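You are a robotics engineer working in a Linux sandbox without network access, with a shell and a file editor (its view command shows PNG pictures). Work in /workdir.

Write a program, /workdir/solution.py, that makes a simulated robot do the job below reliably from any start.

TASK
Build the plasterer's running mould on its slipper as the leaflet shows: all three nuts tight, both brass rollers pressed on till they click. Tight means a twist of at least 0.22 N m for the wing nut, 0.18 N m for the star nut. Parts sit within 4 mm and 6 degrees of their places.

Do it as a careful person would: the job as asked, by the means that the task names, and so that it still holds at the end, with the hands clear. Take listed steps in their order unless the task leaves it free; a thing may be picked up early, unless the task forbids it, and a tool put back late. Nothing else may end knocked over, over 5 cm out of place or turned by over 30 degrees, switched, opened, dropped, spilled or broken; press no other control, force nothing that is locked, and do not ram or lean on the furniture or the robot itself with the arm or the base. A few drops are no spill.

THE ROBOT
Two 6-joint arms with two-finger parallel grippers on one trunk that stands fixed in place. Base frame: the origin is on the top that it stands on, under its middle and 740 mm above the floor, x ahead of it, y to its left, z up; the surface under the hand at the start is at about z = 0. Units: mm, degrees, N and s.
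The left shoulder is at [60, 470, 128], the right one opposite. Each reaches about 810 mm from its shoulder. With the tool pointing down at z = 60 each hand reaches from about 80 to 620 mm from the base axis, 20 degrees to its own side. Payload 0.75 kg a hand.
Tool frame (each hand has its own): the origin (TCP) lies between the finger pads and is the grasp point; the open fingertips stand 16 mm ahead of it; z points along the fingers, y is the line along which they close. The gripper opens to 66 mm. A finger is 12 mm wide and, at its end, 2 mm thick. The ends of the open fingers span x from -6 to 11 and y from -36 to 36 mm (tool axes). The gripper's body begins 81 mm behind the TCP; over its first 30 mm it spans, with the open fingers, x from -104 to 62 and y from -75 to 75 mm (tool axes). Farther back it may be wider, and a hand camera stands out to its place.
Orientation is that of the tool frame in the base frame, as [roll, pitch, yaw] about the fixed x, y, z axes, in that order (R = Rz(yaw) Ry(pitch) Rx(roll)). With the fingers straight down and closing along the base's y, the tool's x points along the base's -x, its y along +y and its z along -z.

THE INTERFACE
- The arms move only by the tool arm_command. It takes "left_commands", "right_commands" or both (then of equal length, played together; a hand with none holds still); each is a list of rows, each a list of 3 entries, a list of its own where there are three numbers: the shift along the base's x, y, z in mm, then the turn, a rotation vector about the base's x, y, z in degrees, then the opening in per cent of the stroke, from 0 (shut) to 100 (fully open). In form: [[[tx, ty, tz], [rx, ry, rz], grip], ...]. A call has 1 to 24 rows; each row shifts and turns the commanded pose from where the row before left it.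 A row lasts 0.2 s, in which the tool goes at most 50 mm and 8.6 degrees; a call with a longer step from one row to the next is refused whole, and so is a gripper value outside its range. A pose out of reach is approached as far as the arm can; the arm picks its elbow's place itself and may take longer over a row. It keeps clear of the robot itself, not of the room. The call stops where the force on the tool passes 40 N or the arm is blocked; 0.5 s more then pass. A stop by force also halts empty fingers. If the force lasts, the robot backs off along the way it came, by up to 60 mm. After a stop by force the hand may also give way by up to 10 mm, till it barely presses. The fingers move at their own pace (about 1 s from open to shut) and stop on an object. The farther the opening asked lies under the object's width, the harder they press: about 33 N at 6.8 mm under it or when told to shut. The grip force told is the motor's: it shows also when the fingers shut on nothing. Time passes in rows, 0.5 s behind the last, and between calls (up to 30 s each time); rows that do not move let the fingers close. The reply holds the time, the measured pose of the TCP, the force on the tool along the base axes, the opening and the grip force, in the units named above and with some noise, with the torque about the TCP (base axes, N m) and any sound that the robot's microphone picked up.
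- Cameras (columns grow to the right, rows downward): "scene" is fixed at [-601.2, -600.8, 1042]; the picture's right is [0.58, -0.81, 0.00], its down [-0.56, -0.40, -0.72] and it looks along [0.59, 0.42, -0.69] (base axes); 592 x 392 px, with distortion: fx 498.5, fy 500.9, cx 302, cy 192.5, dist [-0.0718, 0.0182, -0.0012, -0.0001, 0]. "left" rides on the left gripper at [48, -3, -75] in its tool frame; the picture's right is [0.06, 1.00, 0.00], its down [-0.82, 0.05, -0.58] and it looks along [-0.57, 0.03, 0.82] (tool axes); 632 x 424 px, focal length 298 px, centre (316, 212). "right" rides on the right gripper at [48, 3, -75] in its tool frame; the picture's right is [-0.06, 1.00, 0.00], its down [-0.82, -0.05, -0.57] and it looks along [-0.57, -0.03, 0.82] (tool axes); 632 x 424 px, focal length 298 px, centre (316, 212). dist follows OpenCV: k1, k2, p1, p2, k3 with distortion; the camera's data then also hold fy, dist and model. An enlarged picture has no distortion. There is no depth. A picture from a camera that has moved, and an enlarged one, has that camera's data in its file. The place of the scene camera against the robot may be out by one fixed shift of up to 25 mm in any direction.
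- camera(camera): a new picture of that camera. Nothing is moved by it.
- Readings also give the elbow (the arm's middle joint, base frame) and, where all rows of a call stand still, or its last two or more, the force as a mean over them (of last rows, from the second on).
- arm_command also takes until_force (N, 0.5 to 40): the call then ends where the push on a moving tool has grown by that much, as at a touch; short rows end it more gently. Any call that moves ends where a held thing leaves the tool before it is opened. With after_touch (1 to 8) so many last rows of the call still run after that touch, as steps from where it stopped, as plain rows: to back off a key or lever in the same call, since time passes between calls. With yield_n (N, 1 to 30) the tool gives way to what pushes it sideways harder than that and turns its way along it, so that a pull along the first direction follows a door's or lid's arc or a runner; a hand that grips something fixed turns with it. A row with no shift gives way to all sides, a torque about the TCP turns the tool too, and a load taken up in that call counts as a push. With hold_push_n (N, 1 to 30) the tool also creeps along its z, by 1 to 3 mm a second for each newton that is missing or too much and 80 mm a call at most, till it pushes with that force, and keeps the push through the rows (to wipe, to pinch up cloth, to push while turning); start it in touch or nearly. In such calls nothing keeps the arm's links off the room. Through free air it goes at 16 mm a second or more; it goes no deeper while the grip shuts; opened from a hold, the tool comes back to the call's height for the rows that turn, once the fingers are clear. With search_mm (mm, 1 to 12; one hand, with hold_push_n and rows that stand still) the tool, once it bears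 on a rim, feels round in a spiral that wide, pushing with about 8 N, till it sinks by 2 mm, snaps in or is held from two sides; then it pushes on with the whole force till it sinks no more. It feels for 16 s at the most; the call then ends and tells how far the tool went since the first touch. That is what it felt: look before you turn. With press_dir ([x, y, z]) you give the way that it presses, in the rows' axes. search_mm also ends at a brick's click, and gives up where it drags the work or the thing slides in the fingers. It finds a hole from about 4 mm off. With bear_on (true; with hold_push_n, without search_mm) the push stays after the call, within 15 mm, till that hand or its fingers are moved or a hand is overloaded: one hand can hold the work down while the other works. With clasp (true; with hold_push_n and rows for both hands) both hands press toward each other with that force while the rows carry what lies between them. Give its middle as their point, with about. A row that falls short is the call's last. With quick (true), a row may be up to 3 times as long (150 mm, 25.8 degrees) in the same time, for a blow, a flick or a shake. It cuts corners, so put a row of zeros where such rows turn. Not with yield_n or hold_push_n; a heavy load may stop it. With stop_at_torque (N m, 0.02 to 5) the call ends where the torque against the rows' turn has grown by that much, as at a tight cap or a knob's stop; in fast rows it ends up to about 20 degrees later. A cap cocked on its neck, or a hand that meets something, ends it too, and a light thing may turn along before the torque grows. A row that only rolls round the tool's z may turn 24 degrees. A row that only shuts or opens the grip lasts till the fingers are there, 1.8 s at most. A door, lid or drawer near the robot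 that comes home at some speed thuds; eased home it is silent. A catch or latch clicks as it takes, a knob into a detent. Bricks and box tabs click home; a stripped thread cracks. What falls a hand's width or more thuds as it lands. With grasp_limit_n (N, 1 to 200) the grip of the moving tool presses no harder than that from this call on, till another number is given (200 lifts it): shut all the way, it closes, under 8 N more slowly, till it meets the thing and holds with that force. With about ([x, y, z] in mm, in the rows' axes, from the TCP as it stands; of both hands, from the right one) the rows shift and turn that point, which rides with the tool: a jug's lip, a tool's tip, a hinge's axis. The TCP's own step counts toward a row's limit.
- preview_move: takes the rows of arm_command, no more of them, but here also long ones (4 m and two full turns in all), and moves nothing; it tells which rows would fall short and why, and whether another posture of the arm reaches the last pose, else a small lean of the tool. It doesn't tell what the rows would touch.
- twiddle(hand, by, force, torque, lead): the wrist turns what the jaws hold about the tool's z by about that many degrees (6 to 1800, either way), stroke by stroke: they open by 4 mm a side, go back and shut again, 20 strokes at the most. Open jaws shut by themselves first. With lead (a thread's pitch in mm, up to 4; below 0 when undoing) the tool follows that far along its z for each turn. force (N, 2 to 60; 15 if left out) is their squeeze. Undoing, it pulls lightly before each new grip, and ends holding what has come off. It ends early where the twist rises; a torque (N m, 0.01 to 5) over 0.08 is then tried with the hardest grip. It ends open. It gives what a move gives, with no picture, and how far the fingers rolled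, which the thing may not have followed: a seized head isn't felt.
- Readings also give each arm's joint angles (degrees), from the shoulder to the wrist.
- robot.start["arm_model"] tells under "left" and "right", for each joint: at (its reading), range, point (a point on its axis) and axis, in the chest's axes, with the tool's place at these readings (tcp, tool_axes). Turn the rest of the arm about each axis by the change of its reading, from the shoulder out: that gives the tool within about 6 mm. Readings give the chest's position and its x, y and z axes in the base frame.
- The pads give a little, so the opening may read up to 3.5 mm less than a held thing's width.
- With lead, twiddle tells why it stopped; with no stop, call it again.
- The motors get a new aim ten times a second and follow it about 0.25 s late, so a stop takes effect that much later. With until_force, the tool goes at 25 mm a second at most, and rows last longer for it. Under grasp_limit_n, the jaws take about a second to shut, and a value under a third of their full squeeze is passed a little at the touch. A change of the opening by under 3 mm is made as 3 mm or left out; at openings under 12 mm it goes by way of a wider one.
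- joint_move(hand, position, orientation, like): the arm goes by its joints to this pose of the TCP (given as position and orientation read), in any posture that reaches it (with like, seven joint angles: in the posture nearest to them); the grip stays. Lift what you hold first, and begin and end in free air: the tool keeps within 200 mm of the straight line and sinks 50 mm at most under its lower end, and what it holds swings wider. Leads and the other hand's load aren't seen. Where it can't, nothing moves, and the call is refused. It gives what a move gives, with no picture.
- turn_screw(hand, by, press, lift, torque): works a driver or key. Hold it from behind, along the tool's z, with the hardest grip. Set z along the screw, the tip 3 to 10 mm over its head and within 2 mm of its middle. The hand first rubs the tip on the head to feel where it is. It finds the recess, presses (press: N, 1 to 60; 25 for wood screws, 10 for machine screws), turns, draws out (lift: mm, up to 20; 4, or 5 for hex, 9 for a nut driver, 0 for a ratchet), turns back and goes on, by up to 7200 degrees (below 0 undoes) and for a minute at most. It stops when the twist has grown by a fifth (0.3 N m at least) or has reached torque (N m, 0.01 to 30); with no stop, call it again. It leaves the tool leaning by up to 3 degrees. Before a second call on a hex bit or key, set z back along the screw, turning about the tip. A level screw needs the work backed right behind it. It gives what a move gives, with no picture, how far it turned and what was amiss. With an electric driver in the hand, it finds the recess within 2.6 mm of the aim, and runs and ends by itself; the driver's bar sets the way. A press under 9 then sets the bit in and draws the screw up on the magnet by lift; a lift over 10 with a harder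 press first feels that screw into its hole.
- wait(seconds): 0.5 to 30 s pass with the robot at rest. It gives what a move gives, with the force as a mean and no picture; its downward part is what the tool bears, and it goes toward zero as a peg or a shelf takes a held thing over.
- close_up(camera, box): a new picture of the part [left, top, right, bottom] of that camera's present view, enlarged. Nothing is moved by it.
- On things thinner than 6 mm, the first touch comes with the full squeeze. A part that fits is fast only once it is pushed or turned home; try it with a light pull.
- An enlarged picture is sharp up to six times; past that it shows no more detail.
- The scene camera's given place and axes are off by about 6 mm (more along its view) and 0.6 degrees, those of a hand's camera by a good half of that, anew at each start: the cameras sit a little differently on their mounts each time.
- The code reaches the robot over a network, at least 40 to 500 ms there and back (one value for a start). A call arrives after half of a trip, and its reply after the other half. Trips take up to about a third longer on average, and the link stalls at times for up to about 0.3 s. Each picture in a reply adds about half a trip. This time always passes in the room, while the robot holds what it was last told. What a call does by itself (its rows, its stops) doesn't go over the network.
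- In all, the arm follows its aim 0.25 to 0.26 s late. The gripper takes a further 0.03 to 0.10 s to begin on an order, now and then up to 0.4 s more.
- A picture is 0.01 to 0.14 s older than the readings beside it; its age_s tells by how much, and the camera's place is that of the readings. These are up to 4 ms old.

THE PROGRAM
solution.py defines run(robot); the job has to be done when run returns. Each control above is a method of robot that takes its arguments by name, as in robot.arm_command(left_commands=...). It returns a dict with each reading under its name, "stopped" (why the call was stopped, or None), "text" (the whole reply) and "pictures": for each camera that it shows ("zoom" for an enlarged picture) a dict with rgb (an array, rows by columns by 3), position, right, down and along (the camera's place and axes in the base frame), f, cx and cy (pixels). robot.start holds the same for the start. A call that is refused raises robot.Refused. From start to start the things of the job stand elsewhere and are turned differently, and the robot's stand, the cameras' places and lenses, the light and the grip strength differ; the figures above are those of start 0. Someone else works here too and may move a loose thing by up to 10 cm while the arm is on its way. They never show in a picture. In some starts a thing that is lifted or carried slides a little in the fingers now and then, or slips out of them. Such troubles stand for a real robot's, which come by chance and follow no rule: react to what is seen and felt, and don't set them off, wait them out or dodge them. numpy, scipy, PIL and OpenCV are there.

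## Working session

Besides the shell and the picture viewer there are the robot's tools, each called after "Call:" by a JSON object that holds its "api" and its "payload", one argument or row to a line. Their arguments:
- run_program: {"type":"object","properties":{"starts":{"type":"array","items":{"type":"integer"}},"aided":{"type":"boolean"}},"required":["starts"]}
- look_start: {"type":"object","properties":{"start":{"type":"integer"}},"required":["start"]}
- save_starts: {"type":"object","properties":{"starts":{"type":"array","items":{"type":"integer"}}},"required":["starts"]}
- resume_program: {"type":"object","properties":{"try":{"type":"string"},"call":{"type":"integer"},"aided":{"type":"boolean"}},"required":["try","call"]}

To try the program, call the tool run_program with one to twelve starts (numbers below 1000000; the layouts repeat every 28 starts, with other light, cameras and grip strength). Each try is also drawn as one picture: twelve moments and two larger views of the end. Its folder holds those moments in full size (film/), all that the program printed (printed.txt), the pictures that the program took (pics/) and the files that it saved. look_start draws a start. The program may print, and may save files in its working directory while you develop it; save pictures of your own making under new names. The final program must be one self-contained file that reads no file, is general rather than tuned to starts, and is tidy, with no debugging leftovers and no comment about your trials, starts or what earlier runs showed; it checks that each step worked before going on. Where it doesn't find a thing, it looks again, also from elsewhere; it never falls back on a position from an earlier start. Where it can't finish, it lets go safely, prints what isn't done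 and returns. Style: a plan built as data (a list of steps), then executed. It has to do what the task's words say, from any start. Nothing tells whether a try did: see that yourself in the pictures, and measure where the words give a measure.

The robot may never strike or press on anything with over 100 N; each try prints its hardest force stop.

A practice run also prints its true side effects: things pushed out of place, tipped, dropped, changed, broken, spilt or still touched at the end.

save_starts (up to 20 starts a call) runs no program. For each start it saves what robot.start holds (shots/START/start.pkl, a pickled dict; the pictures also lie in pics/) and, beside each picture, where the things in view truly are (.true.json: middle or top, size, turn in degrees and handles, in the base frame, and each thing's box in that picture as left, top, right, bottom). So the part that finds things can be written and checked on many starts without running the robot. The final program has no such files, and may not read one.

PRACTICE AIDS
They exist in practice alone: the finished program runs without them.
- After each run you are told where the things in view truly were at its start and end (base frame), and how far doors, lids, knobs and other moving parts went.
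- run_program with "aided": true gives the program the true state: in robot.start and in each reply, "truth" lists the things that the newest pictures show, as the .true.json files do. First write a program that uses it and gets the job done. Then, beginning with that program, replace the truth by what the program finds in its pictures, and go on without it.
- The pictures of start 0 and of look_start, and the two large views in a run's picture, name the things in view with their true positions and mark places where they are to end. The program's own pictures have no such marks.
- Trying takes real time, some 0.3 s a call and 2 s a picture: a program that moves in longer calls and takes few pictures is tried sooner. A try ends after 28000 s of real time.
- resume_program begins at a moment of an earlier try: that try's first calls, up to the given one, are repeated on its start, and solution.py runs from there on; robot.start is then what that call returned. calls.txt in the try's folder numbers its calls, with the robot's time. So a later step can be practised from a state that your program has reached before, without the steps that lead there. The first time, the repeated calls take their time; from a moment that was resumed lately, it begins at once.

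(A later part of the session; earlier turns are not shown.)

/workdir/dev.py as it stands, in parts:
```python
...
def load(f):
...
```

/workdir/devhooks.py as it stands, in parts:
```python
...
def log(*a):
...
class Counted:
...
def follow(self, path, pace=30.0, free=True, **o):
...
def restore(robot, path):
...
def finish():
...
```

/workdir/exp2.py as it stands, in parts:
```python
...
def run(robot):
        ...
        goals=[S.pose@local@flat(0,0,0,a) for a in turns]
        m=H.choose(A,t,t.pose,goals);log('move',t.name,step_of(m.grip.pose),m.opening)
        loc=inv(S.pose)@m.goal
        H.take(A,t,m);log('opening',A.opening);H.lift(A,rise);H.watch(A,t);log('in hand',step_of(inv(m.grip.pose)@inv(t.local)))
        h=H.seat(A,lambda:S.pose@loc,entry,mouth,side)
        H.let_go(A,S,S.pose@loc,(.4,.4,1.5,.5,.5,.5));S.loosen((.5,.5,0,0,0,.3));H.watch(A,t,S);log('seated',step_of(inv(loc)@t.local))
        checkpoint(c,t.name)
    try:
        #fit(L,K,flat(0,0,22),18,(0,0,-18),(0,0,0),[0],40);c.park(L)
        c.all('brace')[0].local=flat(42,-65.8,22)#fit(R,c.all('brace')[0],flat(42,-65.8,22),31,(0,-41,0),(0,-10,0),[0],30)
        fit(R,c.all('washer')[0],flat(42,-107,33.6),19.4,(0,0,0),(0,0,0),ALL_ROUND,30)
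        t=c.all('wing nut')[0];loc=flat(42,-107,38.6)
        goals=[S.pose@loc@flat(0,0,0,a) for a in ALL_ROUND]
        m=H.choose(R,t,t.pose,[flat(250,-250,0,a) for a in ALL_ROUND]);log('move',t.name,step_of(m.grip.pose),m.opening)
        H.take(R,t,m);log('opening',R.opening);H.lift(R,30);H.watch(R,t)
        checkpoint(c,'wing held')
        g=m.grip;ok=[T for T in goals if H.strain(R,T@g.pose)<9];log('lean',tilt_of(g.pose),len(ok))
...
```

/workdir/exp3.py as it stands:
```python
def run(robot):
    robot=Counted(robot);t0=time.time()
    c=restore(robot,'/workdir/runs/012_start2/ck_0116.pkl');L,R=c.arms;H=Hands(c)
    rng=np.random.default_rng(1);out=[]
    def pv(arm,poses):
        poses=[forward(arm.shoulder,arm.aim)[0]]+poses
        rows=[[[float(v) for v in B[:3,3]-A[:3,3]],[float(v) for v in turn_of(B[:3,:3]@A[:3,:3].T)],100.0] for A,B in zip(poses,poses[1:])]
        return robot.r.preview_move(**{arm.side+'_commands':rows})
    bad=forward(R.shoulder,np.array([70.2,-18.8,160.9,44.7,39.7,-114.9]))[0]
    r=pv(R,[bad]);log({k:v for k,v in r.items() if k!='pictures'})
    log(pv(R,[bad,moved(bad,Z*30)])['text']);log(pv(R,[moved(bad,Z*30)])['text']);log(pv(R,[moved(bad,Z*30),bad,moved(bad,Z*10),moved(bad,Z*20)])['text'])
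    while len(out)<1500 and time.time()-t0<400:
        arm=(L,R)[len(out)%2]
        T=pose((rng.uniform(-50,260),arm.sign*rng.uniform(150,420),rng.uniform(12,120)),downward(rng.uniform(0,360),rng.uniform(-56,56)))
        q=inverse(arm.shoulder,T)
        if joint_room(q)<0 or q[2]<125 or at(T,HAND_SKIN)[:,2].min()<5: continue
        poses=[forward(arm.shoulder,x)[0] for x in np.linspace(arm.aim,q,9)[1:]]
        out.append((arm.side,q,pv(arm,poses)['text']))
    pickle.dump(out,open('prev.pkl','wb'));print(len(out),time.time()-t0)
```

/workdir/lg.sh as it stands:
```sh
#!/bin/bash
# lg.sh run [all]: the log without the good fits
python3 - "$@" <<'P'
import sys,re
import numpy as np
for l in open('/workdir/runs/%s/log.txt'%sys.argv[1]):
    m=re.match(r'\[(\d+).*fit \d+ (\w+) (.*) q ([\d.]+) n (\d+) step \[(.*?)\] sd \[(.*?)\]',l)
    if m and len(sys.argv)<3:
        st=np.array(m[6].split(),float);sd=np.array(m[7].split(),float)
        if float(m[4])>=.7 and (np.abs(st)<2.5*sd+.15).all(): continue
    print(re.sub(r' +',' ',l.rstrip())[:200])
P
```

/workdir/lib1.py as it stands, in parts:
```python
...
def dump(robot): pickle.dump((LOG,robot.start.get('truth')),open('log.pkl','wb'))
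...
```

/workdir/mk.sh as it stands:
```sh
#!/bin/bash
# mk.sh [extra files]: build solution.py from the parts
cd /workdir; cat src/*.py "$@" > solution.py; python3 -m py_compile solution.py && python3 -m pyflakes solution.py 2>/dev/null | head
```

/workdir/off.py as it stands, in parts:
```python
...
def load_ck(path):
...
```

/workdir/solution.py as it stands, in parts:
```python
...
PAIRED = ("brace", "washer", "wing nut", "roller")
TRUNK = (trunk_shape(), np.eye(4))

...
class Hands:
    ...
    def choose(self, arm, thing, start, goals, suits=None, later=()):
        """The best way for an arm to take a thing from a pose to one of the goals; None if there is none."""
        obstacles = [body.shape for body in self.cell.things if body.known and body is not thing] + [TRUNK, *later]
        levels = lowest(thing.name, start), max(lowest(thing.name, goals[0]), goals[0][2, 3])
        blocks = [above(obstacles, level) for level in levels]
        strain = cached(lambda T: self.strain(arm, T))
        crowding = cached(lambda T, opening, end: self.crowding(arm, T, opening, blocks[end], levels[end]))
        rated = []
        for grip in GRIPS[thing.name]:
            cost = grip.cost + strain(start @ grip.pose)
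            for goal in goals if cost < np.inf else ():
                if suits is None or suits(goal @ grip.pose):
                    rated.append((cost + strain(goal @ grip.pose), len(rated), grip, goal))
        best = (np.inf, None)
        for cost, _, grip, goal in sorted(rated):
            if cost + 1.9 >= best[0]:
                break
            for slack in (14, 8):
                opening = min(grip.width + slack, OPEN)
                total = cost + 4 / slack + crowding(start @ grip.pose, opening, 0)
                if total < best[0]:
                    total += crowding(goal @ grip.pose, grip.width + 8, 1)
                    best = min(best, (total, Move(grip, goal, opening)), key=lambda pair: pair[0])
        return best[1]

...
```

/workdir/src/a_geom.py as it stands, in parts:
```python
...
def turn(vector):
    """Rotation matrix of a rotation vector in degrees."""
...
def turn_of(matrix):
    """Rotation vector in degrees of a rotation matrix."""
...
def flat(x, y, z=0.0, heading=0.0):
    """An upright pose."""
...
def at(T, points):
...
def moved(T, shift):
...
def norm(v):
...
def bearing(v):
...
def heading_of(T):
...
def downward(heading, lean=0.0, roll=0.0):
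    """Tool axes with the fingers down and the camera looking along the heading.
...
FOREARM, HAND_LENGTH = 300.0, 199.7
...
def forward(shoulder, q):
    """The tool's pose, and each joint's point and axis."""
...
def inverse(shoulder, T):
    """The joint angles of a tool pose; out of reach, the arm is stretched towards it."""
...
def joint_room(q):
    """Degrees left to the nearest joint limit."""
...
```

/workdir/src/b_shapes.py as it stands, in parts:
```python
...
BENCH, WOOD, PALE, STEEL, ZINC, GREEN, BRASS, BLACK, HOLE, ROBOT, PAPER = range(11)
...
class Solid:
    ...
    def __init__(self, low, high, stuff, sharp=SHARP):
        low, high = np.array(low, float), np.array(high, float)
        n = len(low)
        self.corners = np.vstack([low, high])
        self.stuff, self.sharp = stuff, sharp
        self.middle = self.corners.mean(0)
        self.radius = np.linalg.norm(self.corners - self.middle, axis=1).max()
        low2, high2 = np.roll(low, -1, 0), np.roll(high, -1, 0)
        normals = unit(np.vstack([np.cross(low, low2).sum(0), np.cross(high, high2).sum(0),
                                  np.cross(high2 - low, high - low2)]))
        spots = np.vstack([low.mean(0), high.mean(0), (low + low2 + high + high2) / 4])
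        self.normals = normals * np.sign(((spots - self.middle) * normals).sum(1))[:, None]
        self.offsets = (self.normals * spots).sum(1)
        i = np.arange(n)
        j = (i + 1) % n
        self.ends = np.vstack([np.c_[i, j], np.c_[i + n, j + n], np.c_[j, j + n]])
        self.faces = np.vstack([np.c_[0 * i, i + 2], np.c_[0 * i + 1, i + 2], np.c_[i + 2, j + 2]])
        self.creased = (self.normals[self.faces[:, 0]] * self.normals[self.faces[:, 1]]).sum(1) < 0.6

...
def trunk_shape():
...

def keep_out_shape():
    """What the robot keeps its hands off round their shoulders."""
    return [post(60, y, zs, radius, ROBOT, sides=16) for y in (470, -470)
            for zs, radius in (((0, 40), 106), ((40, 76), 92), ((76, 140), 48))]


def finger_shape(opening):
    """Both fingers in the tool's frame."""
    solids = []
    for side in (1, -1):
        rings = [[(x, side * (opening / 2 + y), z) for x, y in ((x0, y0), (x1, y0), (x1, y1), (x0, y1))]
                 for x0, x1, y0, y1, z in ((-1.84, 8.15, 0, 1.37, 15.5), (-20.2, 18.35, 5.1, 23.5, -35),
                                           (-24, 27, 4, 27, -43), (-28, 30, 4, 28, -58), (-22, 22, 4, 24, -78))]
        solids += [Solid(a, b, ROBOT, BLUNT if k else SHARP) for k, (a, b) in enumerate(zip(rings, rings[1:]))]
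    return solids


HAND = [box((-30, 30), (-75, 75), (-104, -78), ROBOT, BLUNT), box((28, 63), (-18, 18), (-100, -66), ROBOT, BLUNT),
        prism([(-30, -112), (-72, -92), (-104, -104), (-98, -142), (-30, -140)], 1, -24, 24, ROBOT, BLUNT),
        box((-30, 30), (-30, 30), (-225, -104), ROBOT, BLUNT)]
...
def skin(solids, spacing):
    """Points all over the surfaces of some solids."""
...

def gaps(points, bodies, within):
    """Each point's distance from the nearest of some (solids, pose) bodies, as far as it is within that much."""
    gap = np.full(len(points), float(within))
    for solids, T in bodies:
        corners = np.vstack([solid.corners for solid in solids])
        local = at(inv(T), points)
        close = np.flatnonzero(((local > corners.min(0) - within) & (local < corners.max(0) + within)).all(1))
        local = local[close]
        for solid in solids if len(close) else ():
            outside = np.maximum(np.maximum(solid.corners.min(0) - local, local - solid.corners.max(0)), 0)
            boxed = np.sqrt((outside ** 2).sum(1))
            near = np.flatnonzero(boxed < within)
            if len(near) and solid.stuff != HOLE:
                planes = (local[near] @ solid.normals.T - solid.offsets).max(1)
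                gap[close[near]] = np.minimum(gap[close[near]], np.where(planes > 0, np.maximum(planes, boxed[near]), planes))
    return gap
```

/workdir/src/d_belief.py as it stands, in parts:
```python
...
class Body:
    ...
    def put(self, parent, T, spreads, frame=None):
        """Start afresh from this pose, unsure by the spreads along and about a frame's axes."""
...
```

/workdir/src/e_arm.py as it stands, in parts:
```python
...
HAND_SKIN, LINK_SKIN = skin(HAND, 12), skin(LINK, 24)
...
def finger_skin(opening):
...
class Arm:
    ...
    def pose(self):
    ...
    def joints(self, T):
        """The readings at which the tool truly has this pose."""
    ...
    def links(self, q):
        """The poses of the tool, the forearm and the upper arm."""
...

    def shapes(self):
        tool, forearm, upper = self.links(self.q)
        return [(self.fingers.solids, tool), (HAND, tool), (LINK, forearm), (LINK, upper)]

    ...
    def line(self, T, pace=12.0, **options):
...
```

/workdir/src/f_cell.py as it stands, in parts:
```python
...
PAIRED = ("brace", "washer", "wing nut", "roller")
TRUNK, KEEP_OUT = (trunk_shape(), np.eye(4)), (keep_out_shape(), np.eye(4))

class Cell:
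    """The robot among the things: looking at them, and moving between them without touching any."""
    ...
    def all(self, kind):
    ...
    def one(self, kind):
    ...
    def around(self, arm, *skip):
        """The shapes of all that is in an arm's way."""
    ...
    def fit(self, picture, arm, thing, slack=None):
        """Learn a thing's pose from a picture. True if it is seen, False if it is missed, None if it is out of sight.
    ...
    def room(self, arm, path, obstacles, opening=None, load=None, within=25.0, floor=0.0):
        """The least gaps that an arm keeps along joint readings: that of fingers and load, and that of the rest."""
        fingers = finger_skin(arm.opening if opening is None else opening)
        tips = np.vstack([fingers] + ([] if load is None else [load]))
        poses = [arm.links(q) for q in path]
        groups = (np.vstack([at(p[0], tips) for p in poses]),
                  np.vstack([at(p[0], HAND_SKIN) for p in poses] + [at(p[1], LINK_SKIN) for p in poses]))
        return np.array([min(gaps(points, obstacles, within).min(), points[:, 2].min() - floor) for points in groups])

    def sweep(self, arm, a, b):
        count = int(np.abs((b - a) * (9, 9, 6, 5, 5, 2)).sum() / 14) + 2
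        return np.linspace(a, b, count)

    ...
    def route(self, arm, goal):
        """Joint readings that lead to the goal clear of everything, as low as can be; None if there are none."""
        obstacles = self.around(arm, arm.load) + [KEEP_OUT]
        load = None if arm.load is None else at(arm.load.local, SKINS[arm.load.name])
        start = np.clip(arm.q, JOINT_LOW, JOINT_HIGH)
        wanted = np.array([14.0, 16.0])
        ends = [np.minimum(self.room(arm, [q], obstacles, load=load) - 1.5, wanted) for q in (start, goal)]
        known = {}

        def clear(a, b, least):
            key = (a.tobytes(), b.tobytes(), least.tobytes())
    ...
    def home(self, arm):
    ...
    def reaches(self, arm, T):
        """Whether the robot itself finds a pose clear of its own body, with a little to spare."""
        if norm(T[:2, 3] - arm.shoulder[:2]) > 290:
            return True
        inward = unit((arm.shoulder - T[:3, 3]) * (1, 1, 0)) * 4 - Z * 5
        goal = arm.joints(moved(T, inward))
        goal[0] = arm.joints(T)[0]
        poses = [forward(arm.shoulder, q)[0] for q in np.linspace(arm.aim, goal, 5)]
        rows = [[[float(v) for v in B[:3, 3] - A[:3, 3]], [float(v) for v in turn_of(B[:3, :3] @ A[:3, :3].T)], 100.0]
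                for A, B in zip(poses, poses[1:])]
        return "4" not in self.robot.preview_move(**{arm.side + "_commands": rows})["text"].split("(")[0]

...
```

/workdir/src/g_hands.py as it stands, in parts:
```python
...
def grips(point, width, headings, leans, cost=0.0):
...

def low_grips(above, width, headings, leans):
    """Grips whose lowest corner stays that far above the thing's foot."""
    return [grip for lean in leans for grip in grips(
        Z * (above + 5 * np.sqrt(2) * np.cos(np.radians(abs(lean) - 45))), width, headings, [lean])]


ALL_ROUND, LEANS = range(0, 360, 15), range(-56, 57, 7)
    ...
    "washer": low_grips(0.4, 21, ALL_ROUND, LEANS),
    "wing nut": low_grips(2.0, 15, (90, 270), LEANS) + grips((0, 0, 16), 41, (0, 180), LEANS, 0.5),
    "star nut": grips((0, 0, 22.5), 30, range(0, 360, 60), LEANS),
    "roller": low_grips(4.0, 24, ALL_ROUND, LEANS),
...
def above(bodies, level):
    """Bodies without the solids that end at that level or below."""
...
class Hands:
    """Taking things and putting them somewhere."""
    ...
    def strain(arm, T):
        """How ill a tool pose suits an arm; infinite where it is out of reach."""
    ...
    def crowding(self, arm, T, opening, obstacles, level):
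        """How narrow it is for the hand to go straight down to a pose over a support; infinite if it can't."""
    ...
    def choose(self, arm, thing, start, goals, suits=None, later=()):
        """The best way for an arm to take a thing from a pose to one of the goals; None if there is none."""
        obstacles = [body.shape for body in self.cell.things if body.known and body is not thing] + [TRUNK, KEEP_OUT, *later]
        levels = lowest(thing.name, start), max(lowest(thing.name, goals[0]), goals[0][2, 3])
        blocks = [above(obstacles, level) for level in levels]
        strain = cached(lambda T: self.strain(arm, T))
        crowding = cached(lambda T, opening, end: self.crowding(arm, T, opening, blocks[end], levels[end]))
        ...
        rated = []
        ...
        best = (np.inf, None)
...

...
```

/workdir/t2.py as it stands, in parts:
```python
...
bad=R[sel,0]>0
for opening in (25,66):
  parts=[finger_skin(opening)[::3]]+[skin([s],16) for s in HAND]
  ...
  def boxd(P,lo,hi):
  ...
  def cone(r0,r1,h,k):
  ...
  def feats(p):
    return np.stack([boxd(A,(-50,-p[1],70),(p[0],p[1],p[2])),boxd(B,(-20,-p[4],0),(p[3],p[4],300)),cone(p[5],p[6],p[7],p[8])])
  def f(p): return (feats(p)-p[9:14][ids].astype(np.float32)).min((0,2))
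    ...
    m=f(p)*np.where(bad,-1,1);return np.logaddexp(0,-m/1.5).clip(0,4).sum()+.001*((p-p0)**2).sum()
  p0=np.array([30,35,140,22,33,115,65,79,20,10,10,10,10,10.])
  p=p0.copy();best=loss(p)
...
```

```bash
cd /workdir && python3 - <<'E'
s=open('t2.py').read()
s=s.replace("for opening in (25,66):","for opening in (25,):")
s=s.replace("cone(p[5],p[6],p[7],p[8])])","boxd(C,(-p[8],-p[6],-20),(p[5],p[6],p[7]))])")
s=s.replace("[30,35,140,22,33,115,65,79,20,10,10,10,10,10.]","[35,30,135,25,30,104,102,75,190,6,6,6,6,10.]")
s+='''
  from PIL import ImageDraw
  im=Image.new('RGB',(1200,600),'white');d=ImageDraw.Draw(im)
  low=(C[...,2]<80)
  for k in np.argsort(bad):
    if not low[k].any():continue
    P=C[k][low[k]];P=P[np.hypot(P[:,0],P[:,1]).argmin()]
    for x,y in ((300+P[0]*2,abs(P[1])*2),(600+np.hypot(P[0],P[1])*3,500-P[2]*5)):d.ellipse((x-2,y-2,x+2,y+2),fill='red' if bad[k] else 'green')
  for v in range(0,200,20): d.text((300+v*2,0),str(v),fill='black');d.text((0,v*2),str(v),fill='black');d.text((600+v*3,510),str(v),fill='black');d.text((600,500-v*5),str(v),fill='black')
  im.save('v/a.png')
'''
open('t2.py','w').write(s)
E
python3 t2.py
```

```text
25 93.2 [ 46.5  19.  145.5  30.5  45.   87.   93.   72.  190.    6.    2.   -1.    1.    3.5] 34 793
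[ 4.37  4.89  7.42  7.68  9.01  9.01  9.5  11.48] [-9.58 -4.42 -3.91 -3.47 -3.08 -2.73 -2.09 -1.87]
Counter({(2, 0): 128, (2, 3): 15, (2, 1): 12, (1, 1): 12, (0, 0): 11, (2, 2): 9, (0, 3): 9, (0, 1): 6, (0, 2): 4, (1, 0): 4, (1, 3): 3, (0, 4): 1, (1, 4): 1})
```

View /workdir/v/a.png

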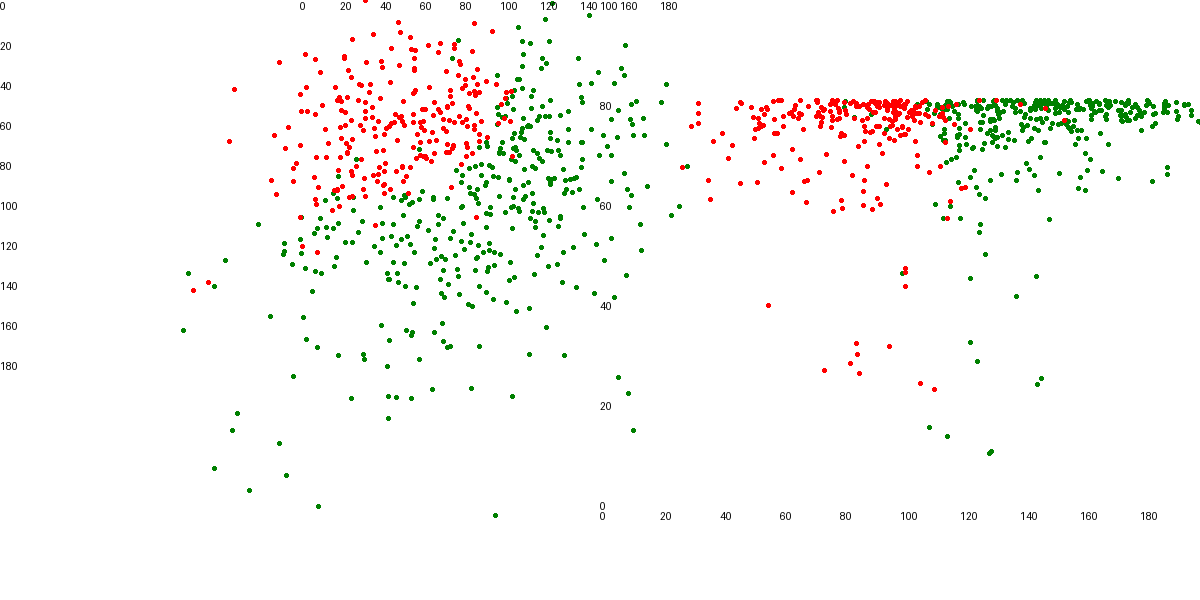

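```bash
cd /workdir && python3 - <<'E'
p='src/b_shapes.py'; s=open(p).read()
a=s.index("def keep_out_shape");b=s.index("def finger_shape")
s=s[:a]+s[b:]
s=s.replace("        self.radius = np","        self.low, self.high = self.corners.min(0), self.corners.max(0)\n        self.radius = np")
a=s.index("def gaps(")
s=s[:a]+'''def gaps(points, bodies, within):
    """Each point's distance from the nearest of some (solids, pose) bodies, as far as it is within that much."""
    gap = np.full(len(points), float(within))
    for solids, T in bodies:
        local = (points - T[:3, 3]) @ T[:3, :3]
        low, high = np.array([solid.low for solid in solids]), np.array([solid.high for solid in solids])
        close = np.flatnonzero(((local > low.min(0) - within) & (local < high.max(0) + within)).all(1))
        if not len(close):
            continue
        local = local[close]
        for k in np.flatnonzero(((local.max(0) > low - within) & (local.min(0) < high + within)).all(1)):
            boxed = np.sqrt((np.maximum(np.maximum(low[k] - local, local - high[k]), 0) ** 2).sum(1))
            near = np.flatnonzero(boxed < within)
            if len(near) and solids[k].stuff != HOLE:
                planes = (local[near] @ solids[k].normals.T - solids[k].offsets).max(1)
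                gap[close[near]] = np.minimum(gap[close[near]], np.where(planes > 0, np.maximum(planes, boxed[near]), planes))
    return gap
'''
open(p,'w').write(s)

p='src/e_arm.py'; s=open(p).read()
s=s.replace('''    def shapes(self):''','''    def spare(self, q, opening):
        """How far the hand stays outside the zone that the robot keeps clear round its own shoulder."""
        T = forward(self.shoulder, q)[0]
        if norm(T[:2, 3] - self.shoulder[:2]) > 330:
            return 100.0
        points = at(T, np.vstack([finger_skin(opening), HAND_SKIN]))
        out = np.linalg.norm(points[:, :2] - self.shoulder[:2], axis=1)
        return float(np.minimum(np.maximum(out - 113, points[:, 2] - 80), out - 50).min())

    def shapes(self):''')
open(p,'w').write(s)

p='src/f_cell.py'; s=open(p).read()
s=s.replace("TRUNK, KEEP_OUT = (trunk_shape(), np.eye(4)), (keep_out_shape(), np.eye(4))","TRUNK = (trunk_shape(), np.eye(4))")
s=s.replace(" + [KEEP_OUT]","")
a=s.index("        fingers = finger_skin(arm.opening if");b=s.index("    def sweep(")
s=s[:a]+'''        opening = arm.opening if opening is None else opening
        tips = np.vstack([finger_skin(opening)] + ([] if load is None else [load]))
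        poses = [arm.links(q) for q in path]
        groups = (np.vstack([at(p[0], tips) for p in poses]),
                  np.vstack([at(p[0], HAND_SKIN) for p in poses] + [at(p[1], LINK_SKIN) for p in poses]))
        fingers, rest = (min(gaps(points, obstacles, within).min(), points[:, 2].min() - floor) for points in groups)
        return np.array([fingers, min(rest, 7 + min(arm.spare(q, opening) for q in path))])

'''+s[b:]
s=s.replace('''        if norm(T[:2, 3] - arm.shoulder[:2]) > 290:
            return True
''','''        if arm.spare(arm.joints(T), arm.opening) > 16:
            return True
''')
s=s.replace("* 4 - Z * 5","* 3 - Z * 4")
open(p,'w').write(s)

p='src/g_hands.py'; s=open(p).read()
s=s.replace("[TRUNK, KEEP_OUT, *later]","[TRUNK, *later]")
s=s.replace('''def low_grips(above, width, headings, leans):''','''def low_grips(above, width, headings, leans, cost=0.0):''')
s=s.replace("width, headings, [lean])]","width, headings, [lean], cost)]")
s=s.replace('''    "wing nut": low_grips(2.0, 15, (90, 270), LEANS) + grips((0, 0, 16), 41, (0, 180), LEANS, 0.5),
    "star nut": grips((0, 0, 22.5), 30, range(0, 360, 60), LEANS),''','''    "wing nut": [grip for off in (0, 15, -15, 30, -30) for grip in low_grips(2.0, 15, (90 + off, 270 + off), LEANS, (off / 25) ** 2)]
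    + grips((0, 0, 16), 41, (0, 180), LEANS, 0.5),
    "star nut": [grip for off in (0, 15, -15, 30) for grip in grips((0, 0, 22.5), 31, range(off, 360 + off, 60), LEANS, abs(off) / 30)],''')
open(p,'w').write(s)
p='exp2.py'; s=open(p).read()
s=s.replace("        #fit(L,K,","        c.one('tray').put(None,flat(40,-300),(1,1,.1,.05,.05,.3));[setattr(A,'short',False) for A in c.arms]\n        #fit(L,K,")
open(p,'w').write(s)
E
./mk.sh devhooks.py exp2.py
```

```text
(no output)
```

Call:
{"api": "resume_program", "payload": {
  "try": "012_start2",
  "call": 116
}}

```text
start 2: the program ran to its end; ended at 139 s after 4 calls; force stops 0; side effects: none; picture: runs/015_start2/film.png
truly, at the start (base frame, mm): mould slipper middle [212.0, -24.0, 27.0], turned -74.0 degrees; mould stock middle [215.0, 195.0, 83.0], turned -90.0 degrees; zinc template middle [161.0, 314.0, 89.0], turned -90.0 degrees; mould brace middle [177.0, -349.0, 48.0], turned -92.0 degrees; thick washer middle [23.0, -282.0, 11.0], turned -101.0 degrees; mould brace middle [256.0, -340.0, 48.0], turned -117.0 degrees; thick washer middle [16.0, -320.0, 11.0], turned -88.0 degrees; wing nut middle [81.0, -267.0, 20.0], turned -61.0 degrees; guide roller middle [136.0, 157.0, 9.0], turned -88.0 degrees; wing nut middle [67.0, -329.0, 20.0], turned -98.0 degrees; guide roller middle [-2.0, 285.0, 9.0], turned -76.0 degrees; star nut middle [-5.0, 228.0, 15.0], turned -63.0 degrees; masking tape roll middle [510.0, 450.0, 18.0], turned -90.0 degrees; leaflet middle [485.0, -46.0, 133.0], turned -86.0 degrees
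truly, at the end (base frame, mm): mould slipper middle [208.0, -8.0, 27.0], turned -90.0 degrees; mould stock middle [208.0, -8.0, 83.0], turned -89.0 degrees; zinc template middle [161.0, 314.0, 89.0], turned -90.0 degrees; mould brace middle [250.0, -73.0, 70.0], turned -90.0 degrees; thick washer middle [23.0, -282.0, 11.0], turned -101.0 degrees; mould brace middle [256.0, -340.0, 48.0], turned -117.0 degrees; thick washer middle [16.0, -320.0, 11.0], turned -88.0 degrees; wing nut middle [81.0, -267.0, 20.0], turned -61.0 degrees; guide roller middle [136.0, 157.0, 9.0], turned -88.0 degrees; wing nut middle [67.0, -329.0, 20.0], turned -98.0 degrees; guide roller middle [-2.0, 285.0, 9.0], turned -76.0 degrees; star nut middle [-5.0, 228.0, 15.0], turned -63.0 degrees; leaflet middle [485.0, -46.0, 133.0], turned -86.0 degrees; masking tape roll middle [510.0, 450.0, 18.0], turned -90.0 degrees
real 2.2165212631225586
```

```bash
cd /workdir && ./lg.sh 015_start2
```

```text
[117 0s] preview right hand would fall short: row 4 (row 4: the arm would mee
[118 0s] preview right hand would fall short: row 4 (row 4: the arm would mee
[119 0s] preview right hand would fall short: row 4 (row 4: the arm would mee
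[120 0s] preview right hand would fall short: row 4 (row 4: the arm would mee
[120 0s] Traceback (most recent call last):
 File "solution.py", line 1327, in run
 fit(R,c.all('washer')[0],flat(42,-107,33.6),19.4,(0,0,0),(0,0,0),ALL_ROUND,30)
 ~~~^^^^^^^^^^^^^^^^^^^^^^^^^^^^^^^^^^^^^^^^^^^^^^^^^^^^^^^^^^^^^^^^^^^^^^^^^^^
 File "solution.py", line 1317, in fit
 m=H.choose(A,t,t.pose,goals);log('move',t.name,step_of(m.grip.pose),m.opening)
 ^^^^^^
AttributeError: 'NoneType' object has no attribute 'grip'

[120 0s] {'in_preview_move': 1} cpu 1
```

```bash
cd /workdir && cat > t2.py <<'E'
exec(open('off.py').read())
c=load_ck('runs/012_start2/ck_0116.pkl');H=Hands(c);L,R=c.arms;S=c.one('slipper');t=c.all('washer')[0]
c.one('tray').put(None,flat(40,-300),(1,1,.1,.05,.05,.3))
print(R.errors,R.opening)
obs=[b.shape for b in c.things if b.known and b is not t]+[TRUNK]
for h in ALL_ROUND:
  for lean in LEANS:
    g=low_grips(.4,21,[h],[lean])[0];T=t.pose@g.pose
    if H.strain(R,T)<99 and abs(lean)<43: print(h,lean,np.round(R.joints(T)),'%.1f %.1f sp %.0f'%(H.strain(R,T),H.crowding(R,T,29,above(obs,8),8),R.spare(R.joints(T),29)),c.room(R,[R.joints(T)],above(obs,8),29,floor=-20), 'z%.0f'%at(T,HAND_SKIN)[:,2].min())
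print(R.spare(np.array([72.2,-21.6,158.5,40.6,45.1,-109]),35))
E
python3 t2.py | grep -v " inf " | head -40; python3 t2.py | grep " inf " | head -30
```

```text
[-0.18  0.07  0.41  0.6  -0.77  0.2  -0.81 -1.19  1.04  0.03 -0.27  0.16 -0.01 -0.2   0.05] 24.1
150 -28 [  72.  -20.  159.   42.   43. -111.] 0.5 1.9 sp 2 [6.35 8.56] z55
165 -28 [  71.  -15.  155.   38.   49. -122.] 0.4 2.6 sp 2 [2.41 8.62] z55
330 28 [ 69. -19. 160.  43.  44.  66.] 0.3 2.8 sp -2 [6.1  5.14] z66
345 28 [ 69. -13. 155.  38.  49.  55.] 0.3 3.6 sp -2 [2.41 5.2 ] z66
8.288177414764363
0 28 [ 71.  -9. 150.  33.  54.  46.] 0.3 inf sp 6 [-0.54 12.56] z66
0 35 [ 65.  -4. 149.  38.  58.  37.] 0.2 inf sp 5 [-0.23 12.31] z48
0 42 [ 61.   1. 148.  41.  63.  30.] 0.2 inf sp 5 [-0.22 12.19] z29
15 28 [ 74.  -4. 145.  28.  59.  39.] 0.5 inf sp 17 [-0.91 24.32] z66
15 35 [ 70.   0. 144.  31.  63.  32.] 0.2 inf sp 18 [-0.72 25.  ] z48
15 42 [ 66.   5. 142.  34.  67.  27.] 0.2 inf sp 20 [-0.69 25.  ] z29
30 35 [ 74.   4. 139.  25.  67.  27.] 0.6 inf sp 30 [-1.18 25.  ] z48
30 42 [ 72.   9. 136.  27.  72.  23.] 0.3 inf sp 37 [-1.43 25.  ] z29
135 -42 [  56.  -20.  168.   67.   46. -135.] 0.7 inf sp -16 [ 5.3  -9.18] z32
135 -35 [  66.  -24.  166.   57.   40. -116.] 0.5 inf sp -8 [ 6.77 -0.53] z44
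150 -42 [  55.  -12.  162.   57.   52. -141.] 0.5 inf sp -16 [ 5.01 -9.21] z32
150 -35 [  64.  -17.  161.   51.   47. -127.] 0.4 inf sp -7 [6.15 0.17] z44
165 -42 [  58.   -6.  155.   49.   58. -145.] 0.4 inf sp -14 [ 2.12 -6.75] z32
165 -35 [  64.  -11.  155.   44.   53. -135.] 0.4 inf sp -7 [2.22 0.22] z44
180 -42 [  62.   -1.  148.   41.   63. -149.] 0.4 inf sp 4 [-0.22 11.04] z32
180 -35 [  67.   -6.  149.   38.   58. -141.] 0.4 inf sp 5 [-0.17 11.76] z44
180 -28 [  73.  -10.  150.   33.   54. -131.] 0.5 inf sp 6 [-0.82 12.82] z55
195 -42 [  67.    4.  142.   34.   68. -152.] 0.4 inf sp 18 [-0.79 21.05] z32
195 -35 [  71.   -1.  144.   32.   63. -146.] 0.4 inf sp 17 [-0.82 23.56] z44
210 -42 [  72.    7.  137.   28.   72. -156.] 0.5 inf sp 33 [-1.47 25.  ] z32
210 -35 [  75.    2.  139.   26.   67. -152.] 1.1 inf sp 28 [-1.48 25.  ] z44
300 35 [ 73. -32. 171.  62.  30.  79.] 0.7 inf sp -32 [  5.91 -25.38] z48
315 28 [ 73. -25. 164.  45.  37.  81.] 0.5 inf sp -14 [ 6.54 -6.88] z66
315 35 [ 63. -23. 167.  58.  41.  60.] 0.4 inf sp -26 [  4.99 -18.74] z48
315 42 [ 53. -18. 169.  68.  47.  41.] 0.6 inf sp -26 [  3.28 -18.74] z29
330 35 [ 61. -15. 161.  51.  48.  50.] 0.3 inf sp -11 [ 4.91 -3.97] z48
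330 42 [ 53. -10. 162.  57.  53.  36.] 0.4 inf sp -21 [  3.41 -14.01] z29
345 35 [ 62.  -9. 155.  44.  53.  43.] 0.2 inf sp -11 [ 2.21 -3.91] z48
345 42 [ 56.  -4. 155.  49.  58.  33.] 0.3 inf sp -13 [ 2.11 -6.2 ] z29
```

```bash
cd /workdir && cat > exp3.py <<'E'
def run(robot):
    robot=Counted(robot);t0=time.time()
    c=restore(robot,'/workdir/runs/012_start2/ck_0116.pkl');L,R=c.arms;H=Hands(c)
    rng=np.random.default_rng(2);out=[]
    def pv(arm,poses):
        poses=[forward(arm.shoulder,arm.aim)[0]]+poses
        rows=[[[float(v) for v in B[:3,3]-A[:3,3]],[float(v) for v in turn_of(B[:3,:3]@A[:3,:3].T)],40.0] for A,B in zip(poses,poses[1:])]
        return robot.r.preview_move(**{arm.side+'_commands':rows})
    while len(out)<700 and time.time()-t0<420:
        arm=(L,R,R)[len(out)%3]
        axes=downward(rng.uniform(0,360),rng.uniform(-50,50));u=turn(Z*-arm.sign*rng.uniform(50,75))@X
        z=rng.uniform(8,45)
        def T(d): return pose((arm.shoulder+u*d+axes[:,2]*HAND_LENGTH)*(1,1,0)+Z*z,axes)
        d=330
        while d>60 and arm.spare(inverse(arm.shoulder,T(d)),25)>32: d-=4
        Ts=[T(d-3*k) for k in range(20)];qs=[inverse(arm.shoulder,x) for x in Ts]
        if min(joint_room(q) for q in qs)<0 or at(Ts[0],HAND_SKIN)[:,2].min()<8 or Ts[10][0,3]>130: continue
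        poses=[forward(arm.shoulder,x)[0] for x in np.linspace(arm.aim,qs[0],5)[1:]]
        out.append((arm.side,arm.opening,qs,pv(arm,poses+Ts[1:])['text']))
    pickle.dump(out,open('prev.pkl','wb'));print(len(out),time.time()-t0)
E
./mk.sh devhooks.py exp3.py
```

```text
(no output)
```

Call:
{"api": "resume_program", "payload": {
  "try": "012_start2",
  "call": 116
}}

```text
start 2: the program ran to its end; ended at 195 s after 700 calls; force stops 0; side effects: none; picture: runs/016_start2/film.png
truly, at the start (base frame, mm): mould slipper middle [212.0, -24.0, 27.0], turned -74.0 degrees; mould stock middle [215.0, 195.0, 83.0], turned -90.0 degrees; zinc template middle [161.0, 314.0, 89.0], turned -90.0 degrees; mould brace middle [177.0, -349.0, 48.0], turned -92.0 degrees; thick washer middle [23.0, -282.0, 11.0], turned -101.0 degrees; mould brace middle [256.0, -340.0, 48.0], turned -117.0 degrees; thick washer middle [16.0, -320.0, 11.0], turned -88.0 degrees; wing nut middle [81.0, -267.0, 20.0], turned -61.0 degrees; guide roller middle [136.0, 157.0, 9.0], turned -88.0 degrees; wing nut middle [67.0, -329.0, 20.0], turned -98.0 degrees; guide roller middle [-2.0, 285.0, 9.0], turned -76.0 degrees; star nut middle [-5.0, 228.0, 15.0], turned -63.0 degrees; masking tape roll middle [510.0, 450.0, 18.0], turned -90.0 degrees; leaflet middle [485.0, -46.0, 133.0], turned -86.0 degrees
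truly, at the end (base frame, mm): mould slipper middle [208.0, -8.0, 27.0], turned -90.0 degrees; mould stock middle [208.0, -8.0, 83.0], turned -89.0 degrees; zinc template middle [161.0, 314.0, 89.0], turned -90.0 degrees; mould brace middle [250.0, -73.0, 70.0], turned -90.0 degrees; thick washer middle [23.0, -282.0, 11.0], turned -101.0 degrees; mould brace middle [256.0, -340.0, 48.0], turned -117.0 degrees; thick washer middle [16.0, -320.0, 11.0], turned -88.0 degrees; wing nut middle [81.0, -267.0, 20.0], turned -61.0 degrees; guide roller middle [136.0, 157.0, 9.0], turned -88.0 degrees; wing nut middle [67.0, -329.0, 20.0], turned -98.0 degrees; guide roller middle [-2.0, 285.0, 9.0], turned -76.0 degrees; star nut middle [-5.0, 228.0, 15.0], turned -63.0 degrees; leaflet middle [485.0, -46.0, 133.0], turned -86.0 degrees; masking tape roll middle [510.0, 450.0, 18.0], turned -90.0 degrees
700 274.27248191833496
```

```bash
cd /workdir && python3 - <<'E'
import pickle
o=pickle.load(open('runs/016_start2/prev.pkl','rb'))
for x in o[:5]: print(x[3][:420])
E
```

```text
left hand would fall short: row 19, 20, 21, 22, 23 (row 19: the arm would meet the robot's body; short by 3.0 mm and 0.0 degrees; no clear posture reaches the last pose from here)
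right hand would fall short: row 20, 21, 22, 23 (row 20: the arm would meet the robot's body; short by 6.0 mm and 0.0 degrees; no clear posture reaches the last pose from here; it does with the tool turned by [-14.0, 3.0, 4.0] degrees about the base axes)
right hand would fall short: row 21, 22, 23 (row 21: the arm would meet the robot's body; short by 6.0 mm and 0.0 degrees; no clear posture reaches the last pose from here; it does with the tool turned by [-15.0, 3.0, 0.0] degrees about the base axes)
left hand would fall short: row 21, 22, 23 (row 21: the arm would meet the robot's body; short by 3.0 mm and 0.0 degrees; no clear posture reaches the last pose from here; it does with the tool turned by [9.0, 12.0, 0.0] degrees about the base axes)
every row is in reach
```

```bash
cd /workdir && cat > t2.py <<'E'
exec(open('off.py').read())
import re,collections
from scipy.optimize import least_squares
o=pickle.load(open('runs/016_start2/prev.pkl','rb'))
Q=[];kind=[]
for side,op,qs,t in o:
    m=re.search(r'row (\d+): the arm would meet.*?short by ([\d.]+)',t);qs=np.array(qs)
    if side=='left': qs=qs*(-1,1,1,-1,1,-1)
    if not m: Q.append(qs[-1]);kind.append(1);continue
    k=int(m[1])-4
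    if k<=0: Q.append(qs[0]);kind.append(-1);continue
    k=max(k-float(m[2])/3+.5,0);i=int(k);Q.append(qs[i]+(k-i)*(qs[min(i+1,19)]-qs[i]));kind.append(0)
kind=np.array(kind);print(collections.Counter(kind));sh=np.array([0,0,128.])
Ts=np.array([forward(sh,q)[0] for q in Q]);Q=np.array(Q)
pickle.dump((Q,kind,Ts),open('self.pkl','wb'))
def res(m): return np.where(kind==0,m,np.where(kind>0,np.minimum(m,0),np.maximum(m,0)))
def dist(p):
    x0,z0,L,H=p[:4];S=p[4:].reshape(-1,4);C=np.vstack([S[:,:3],S[:,:3]*(1,-1,1)]);r=np.r_[S[:,3],S[:,3]]
    P=np.einsum('nij,kj->nki',Ts[:,:3,:3],C)+Ts[:,None,:3,3]
    dx=P[...,0]-np.clip(P[...,0],x0-abs(L),x0);dz=P[...,2]-np.clip(P[...,2],z0-abs(H),z0)
    return np.sqrt(dx**2+P[...,1]**2+dz**2)-r
best=None
for t in range(12):
    S=np.array([[0,15,0,110],[0,25,-50,125],[0,55,-90,120],[45,0,-80,120],[-70,0,-115,130],[0,0,-160,130.]])+rng.normal(size=(6,4))*8
    p0=np.r_[0,rng.uniform(20,80),80,rng.uniform(1,30),S.ravel()]
    r=least_squares(lambda p:np.r_[res(dist(p).min(1)),(p-p0)*.02],p0,loss='soft_l1',f_scale=1.5)
    if best is None or r.cost<best.cost: best=r
e=res(dist(best.x).min(1));print(best.cost,np.percentile(e,[1,5,25,75,95,99]));print(best.x[:4]);print(best.x[4:].reshape(-1,4));print(np.bincount(dist(best.x).argmin(1)))
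E
time python3 t2.py
```

```text
Counter({np.int64(0): 443, np.int64(1): 257})
1477.228630867416 [-8.38 -5.66 -1.27  1.24  5.92  8.89]
[15.54 34.85 80.    0.  ]
[[   2.34   20.18   17.63  106.15]
 [   1.08   21.12  -49.34  135.94]
 [  -0.99   54.41 -103.66  142.17]
 [  50.23   14.21  -80.08  115.41]
 [-113.34   30.72 -111.51   99.65]
 [ -12.84    5.83 -153.55  126.19]]
[ 15  74 168  62   5   0  43  93 150  19  71]
real	0m9.747s
user	0m9.678s
sys	0m0.036s
```

```bash
cd /workdir && cat > t2.py <<'E'
exec(open('off.py').read())
from scipy.optimize import least_squares
Q,kind,Ts=pickle.load(open('self.pkl','rb'))
def res(m): return np.where(kind==0,m,np.where(kind>0,np.minimum(m,0),np.maximum(m,0)))
P=np.einsum('nij,kj->nki',Ts[:,:3,:3],np.vstack([finger_skin(25),HAND_SKIN]))+Ts[:,None,:3,3];out=np.hypot(P[...,0],P[...,1])
print('cyl',np.percentile(res(np.minimum(np.maximum(out-113,P[...,2]-80),out-50).min(1)),[1,5,25,50,75,95,99]))
from PIL import ImageDraw
im=Image.new('RGB',(1300,500),'white');d=ImageDraw.Draw(im)
import colorsys
for q,k,T in zip(Q,kind,Ts):
    if k: continue
    R=turn(Z*-q[0]);W=R@(T[:3,3]-T[:3,2]*90);ax=R@T[:3,:3]
    h=bearing(-ax[:,0]*np.sign(1)) if 1 else 0;h=heading_of(pose((0,0,0),ax))
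    for x0,v in ((0,T[2,3]-T[2,2]*90),(650,q[0])):
        col=tuple(int(255*c) for c in colorsys.hsv_to_rgb(np.clip((v-(70 if not x0 else 50))/(70 if not x0 else 26),0,1)*.7,1,.9))
        x,y=x0+(h%360)*1.7,500-(norm(W[:2])-60)*4;d.ellipse((x-3,y-3,x+3,y+3),fill=col)
for v in range(60,190,20): d.text((0,490-(v-60)*4),str(v),fill='black')
im.save('v/a.png')
E
python3 t2.py
```

```text
cyl [-17.56 -13.44  -7.33  -3.65   0.     1.15   4.1 ]
```

View /workdir/v/a.png

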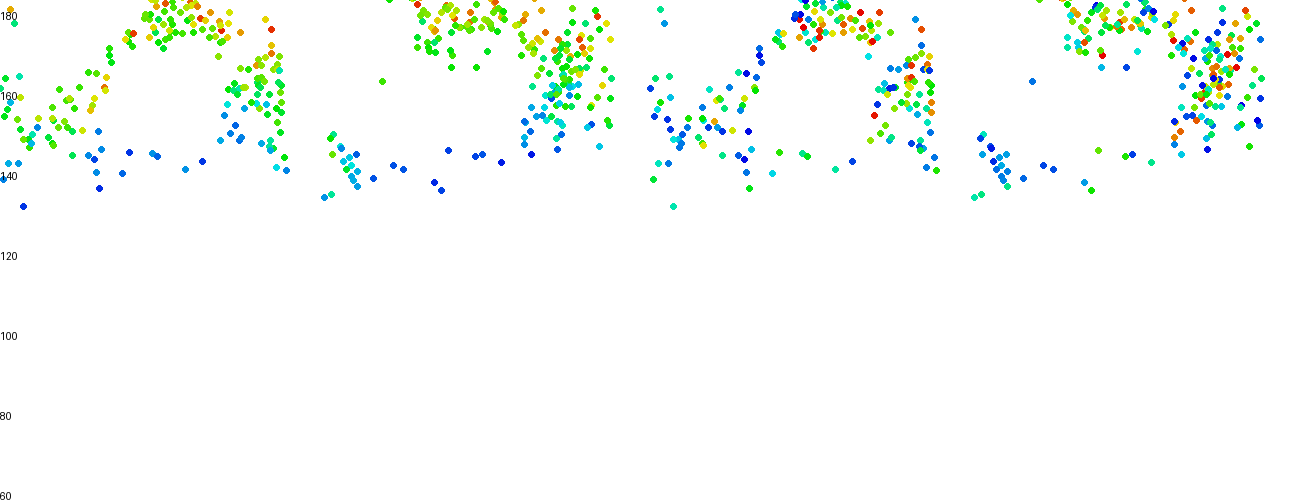

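```bash
cd /workdir && cat > t2.py <<'E'
exec(open('off.py').read())
from scipy.optimize import least_squares
Q,kind,Ts=pickle.load(open('self.pkl','rb'))
def res(m): return np.where(kind==0,m,np.where(kind>0,np.minimum(m,0),np.maximum(m,0)))
parts=[finger_skin(25)]+[skin([s],12) for s in HAND];ids=np.concatenate([[k]*len(p) for k,p in enumerate(parts)])
P=np.einsum('nij,kj->nki',Ts[:,:3,:3],np.vstack(parts))+Ts[:,None,:3,3];out=np.hypot(P[...,0],P[...,1])
def f(p): return (np.sqrt(out**2+(np.maximum(P[...,2]-p[1],0)*p[2])**2)-p[0]).min(1)
r=least_squares(lambda p:res(f(p)),[110,40,1.],loss='soft_l1');print(r.x,np.percentile(res(f(r.x)),[1,5,25,50,75,95,99]))
def f(p): return (np.sqrt(out**2+(np.maximum(P[...,2]-p[1],0)*p[2])**2)-p[0]-np.r_[0,p[3:]][ids]).min(1)
r=least_squares(lambda p:res(f(p)),[110,40,1.,0,0,0,0],loss='soft_l1');print(r.x,np.percentile(res(f(r.x)),[1,5,25,50,75,95,99]))
def f(p): return (np.sqrt((P[...,0]-p[3])**2+P[...,1]**2+((P[...,2]-p[1])*p[2])**2)-p[0]).min(1)
r=least_squares(lambda p:res(f(p)),[110,40,1.,0],loss='soft_l1');print(r.x,np.percentile(res(f(r.x)),[1,5,25,50,75,95,99]))
E
python3 t2.py; cat > exp3.py <<'E'
def run(robot):
    robot=Counted(robot);t0=time.time()
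    c=Cell(robot);L,R=c.arms;rng=np.random.default_rng(3)
    try:
      for A in c.arms:
        for i in range(9):
            while 1:
                d=rng.uniform(200,570);a=rng.uniform(10,70) if d<400 else rng.uniform(55,72)
                axes=downward(rng.uniform(0,360),rng.uniform(-45,45)*(i%3>0))
                T=pose((A.shoulder+turn(Z*-A.sign*a)@X*d+axes[:,2]*200)*(1,1,0)+Z*rng.uniform(200,220),axes);q=A.joints(T)
                if joint_room(q)>3 and q[2]>35 and T[0,3]>110 and T[0,3]<330 and at(T,HAND_SKIN)[:,0].max()<400 and c.room(A,[q],c.around(A)).min()>24: break
            A.follow([A.q-np.eye(6)[1]*8,q-np.eye(6)[1]*8,q])
            for k in range(8):
                A.line(moved(T,rng.normal(size=3)*(1.5 if k%2 else 5)*(k<6)))
                if k==7: A.follow([A.q]);A.follow([A.q])
        A.follow([A.q-np.eye(6)[1]*8,A.joints(c.home(A))])
    except Exception: log(traceback.format_exc())
    finish()
E
./mk.sh devhooks.py exp3.py
```

```text
[108.71  47.05   1.33] [-13.11  -8.8   -2.33   0.     2.79   8.24  11.52]
[106.36  76.73   4.55  -2.3  -12.41   2.52   0.44] [-10.79  -7.25  -1.59   0.     1.65   7.04  10.19]
[108.67  44.93   1.32   5.11] [-13.36  -7.91  -2.48   0.     2.76   7.07   9.79]
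```

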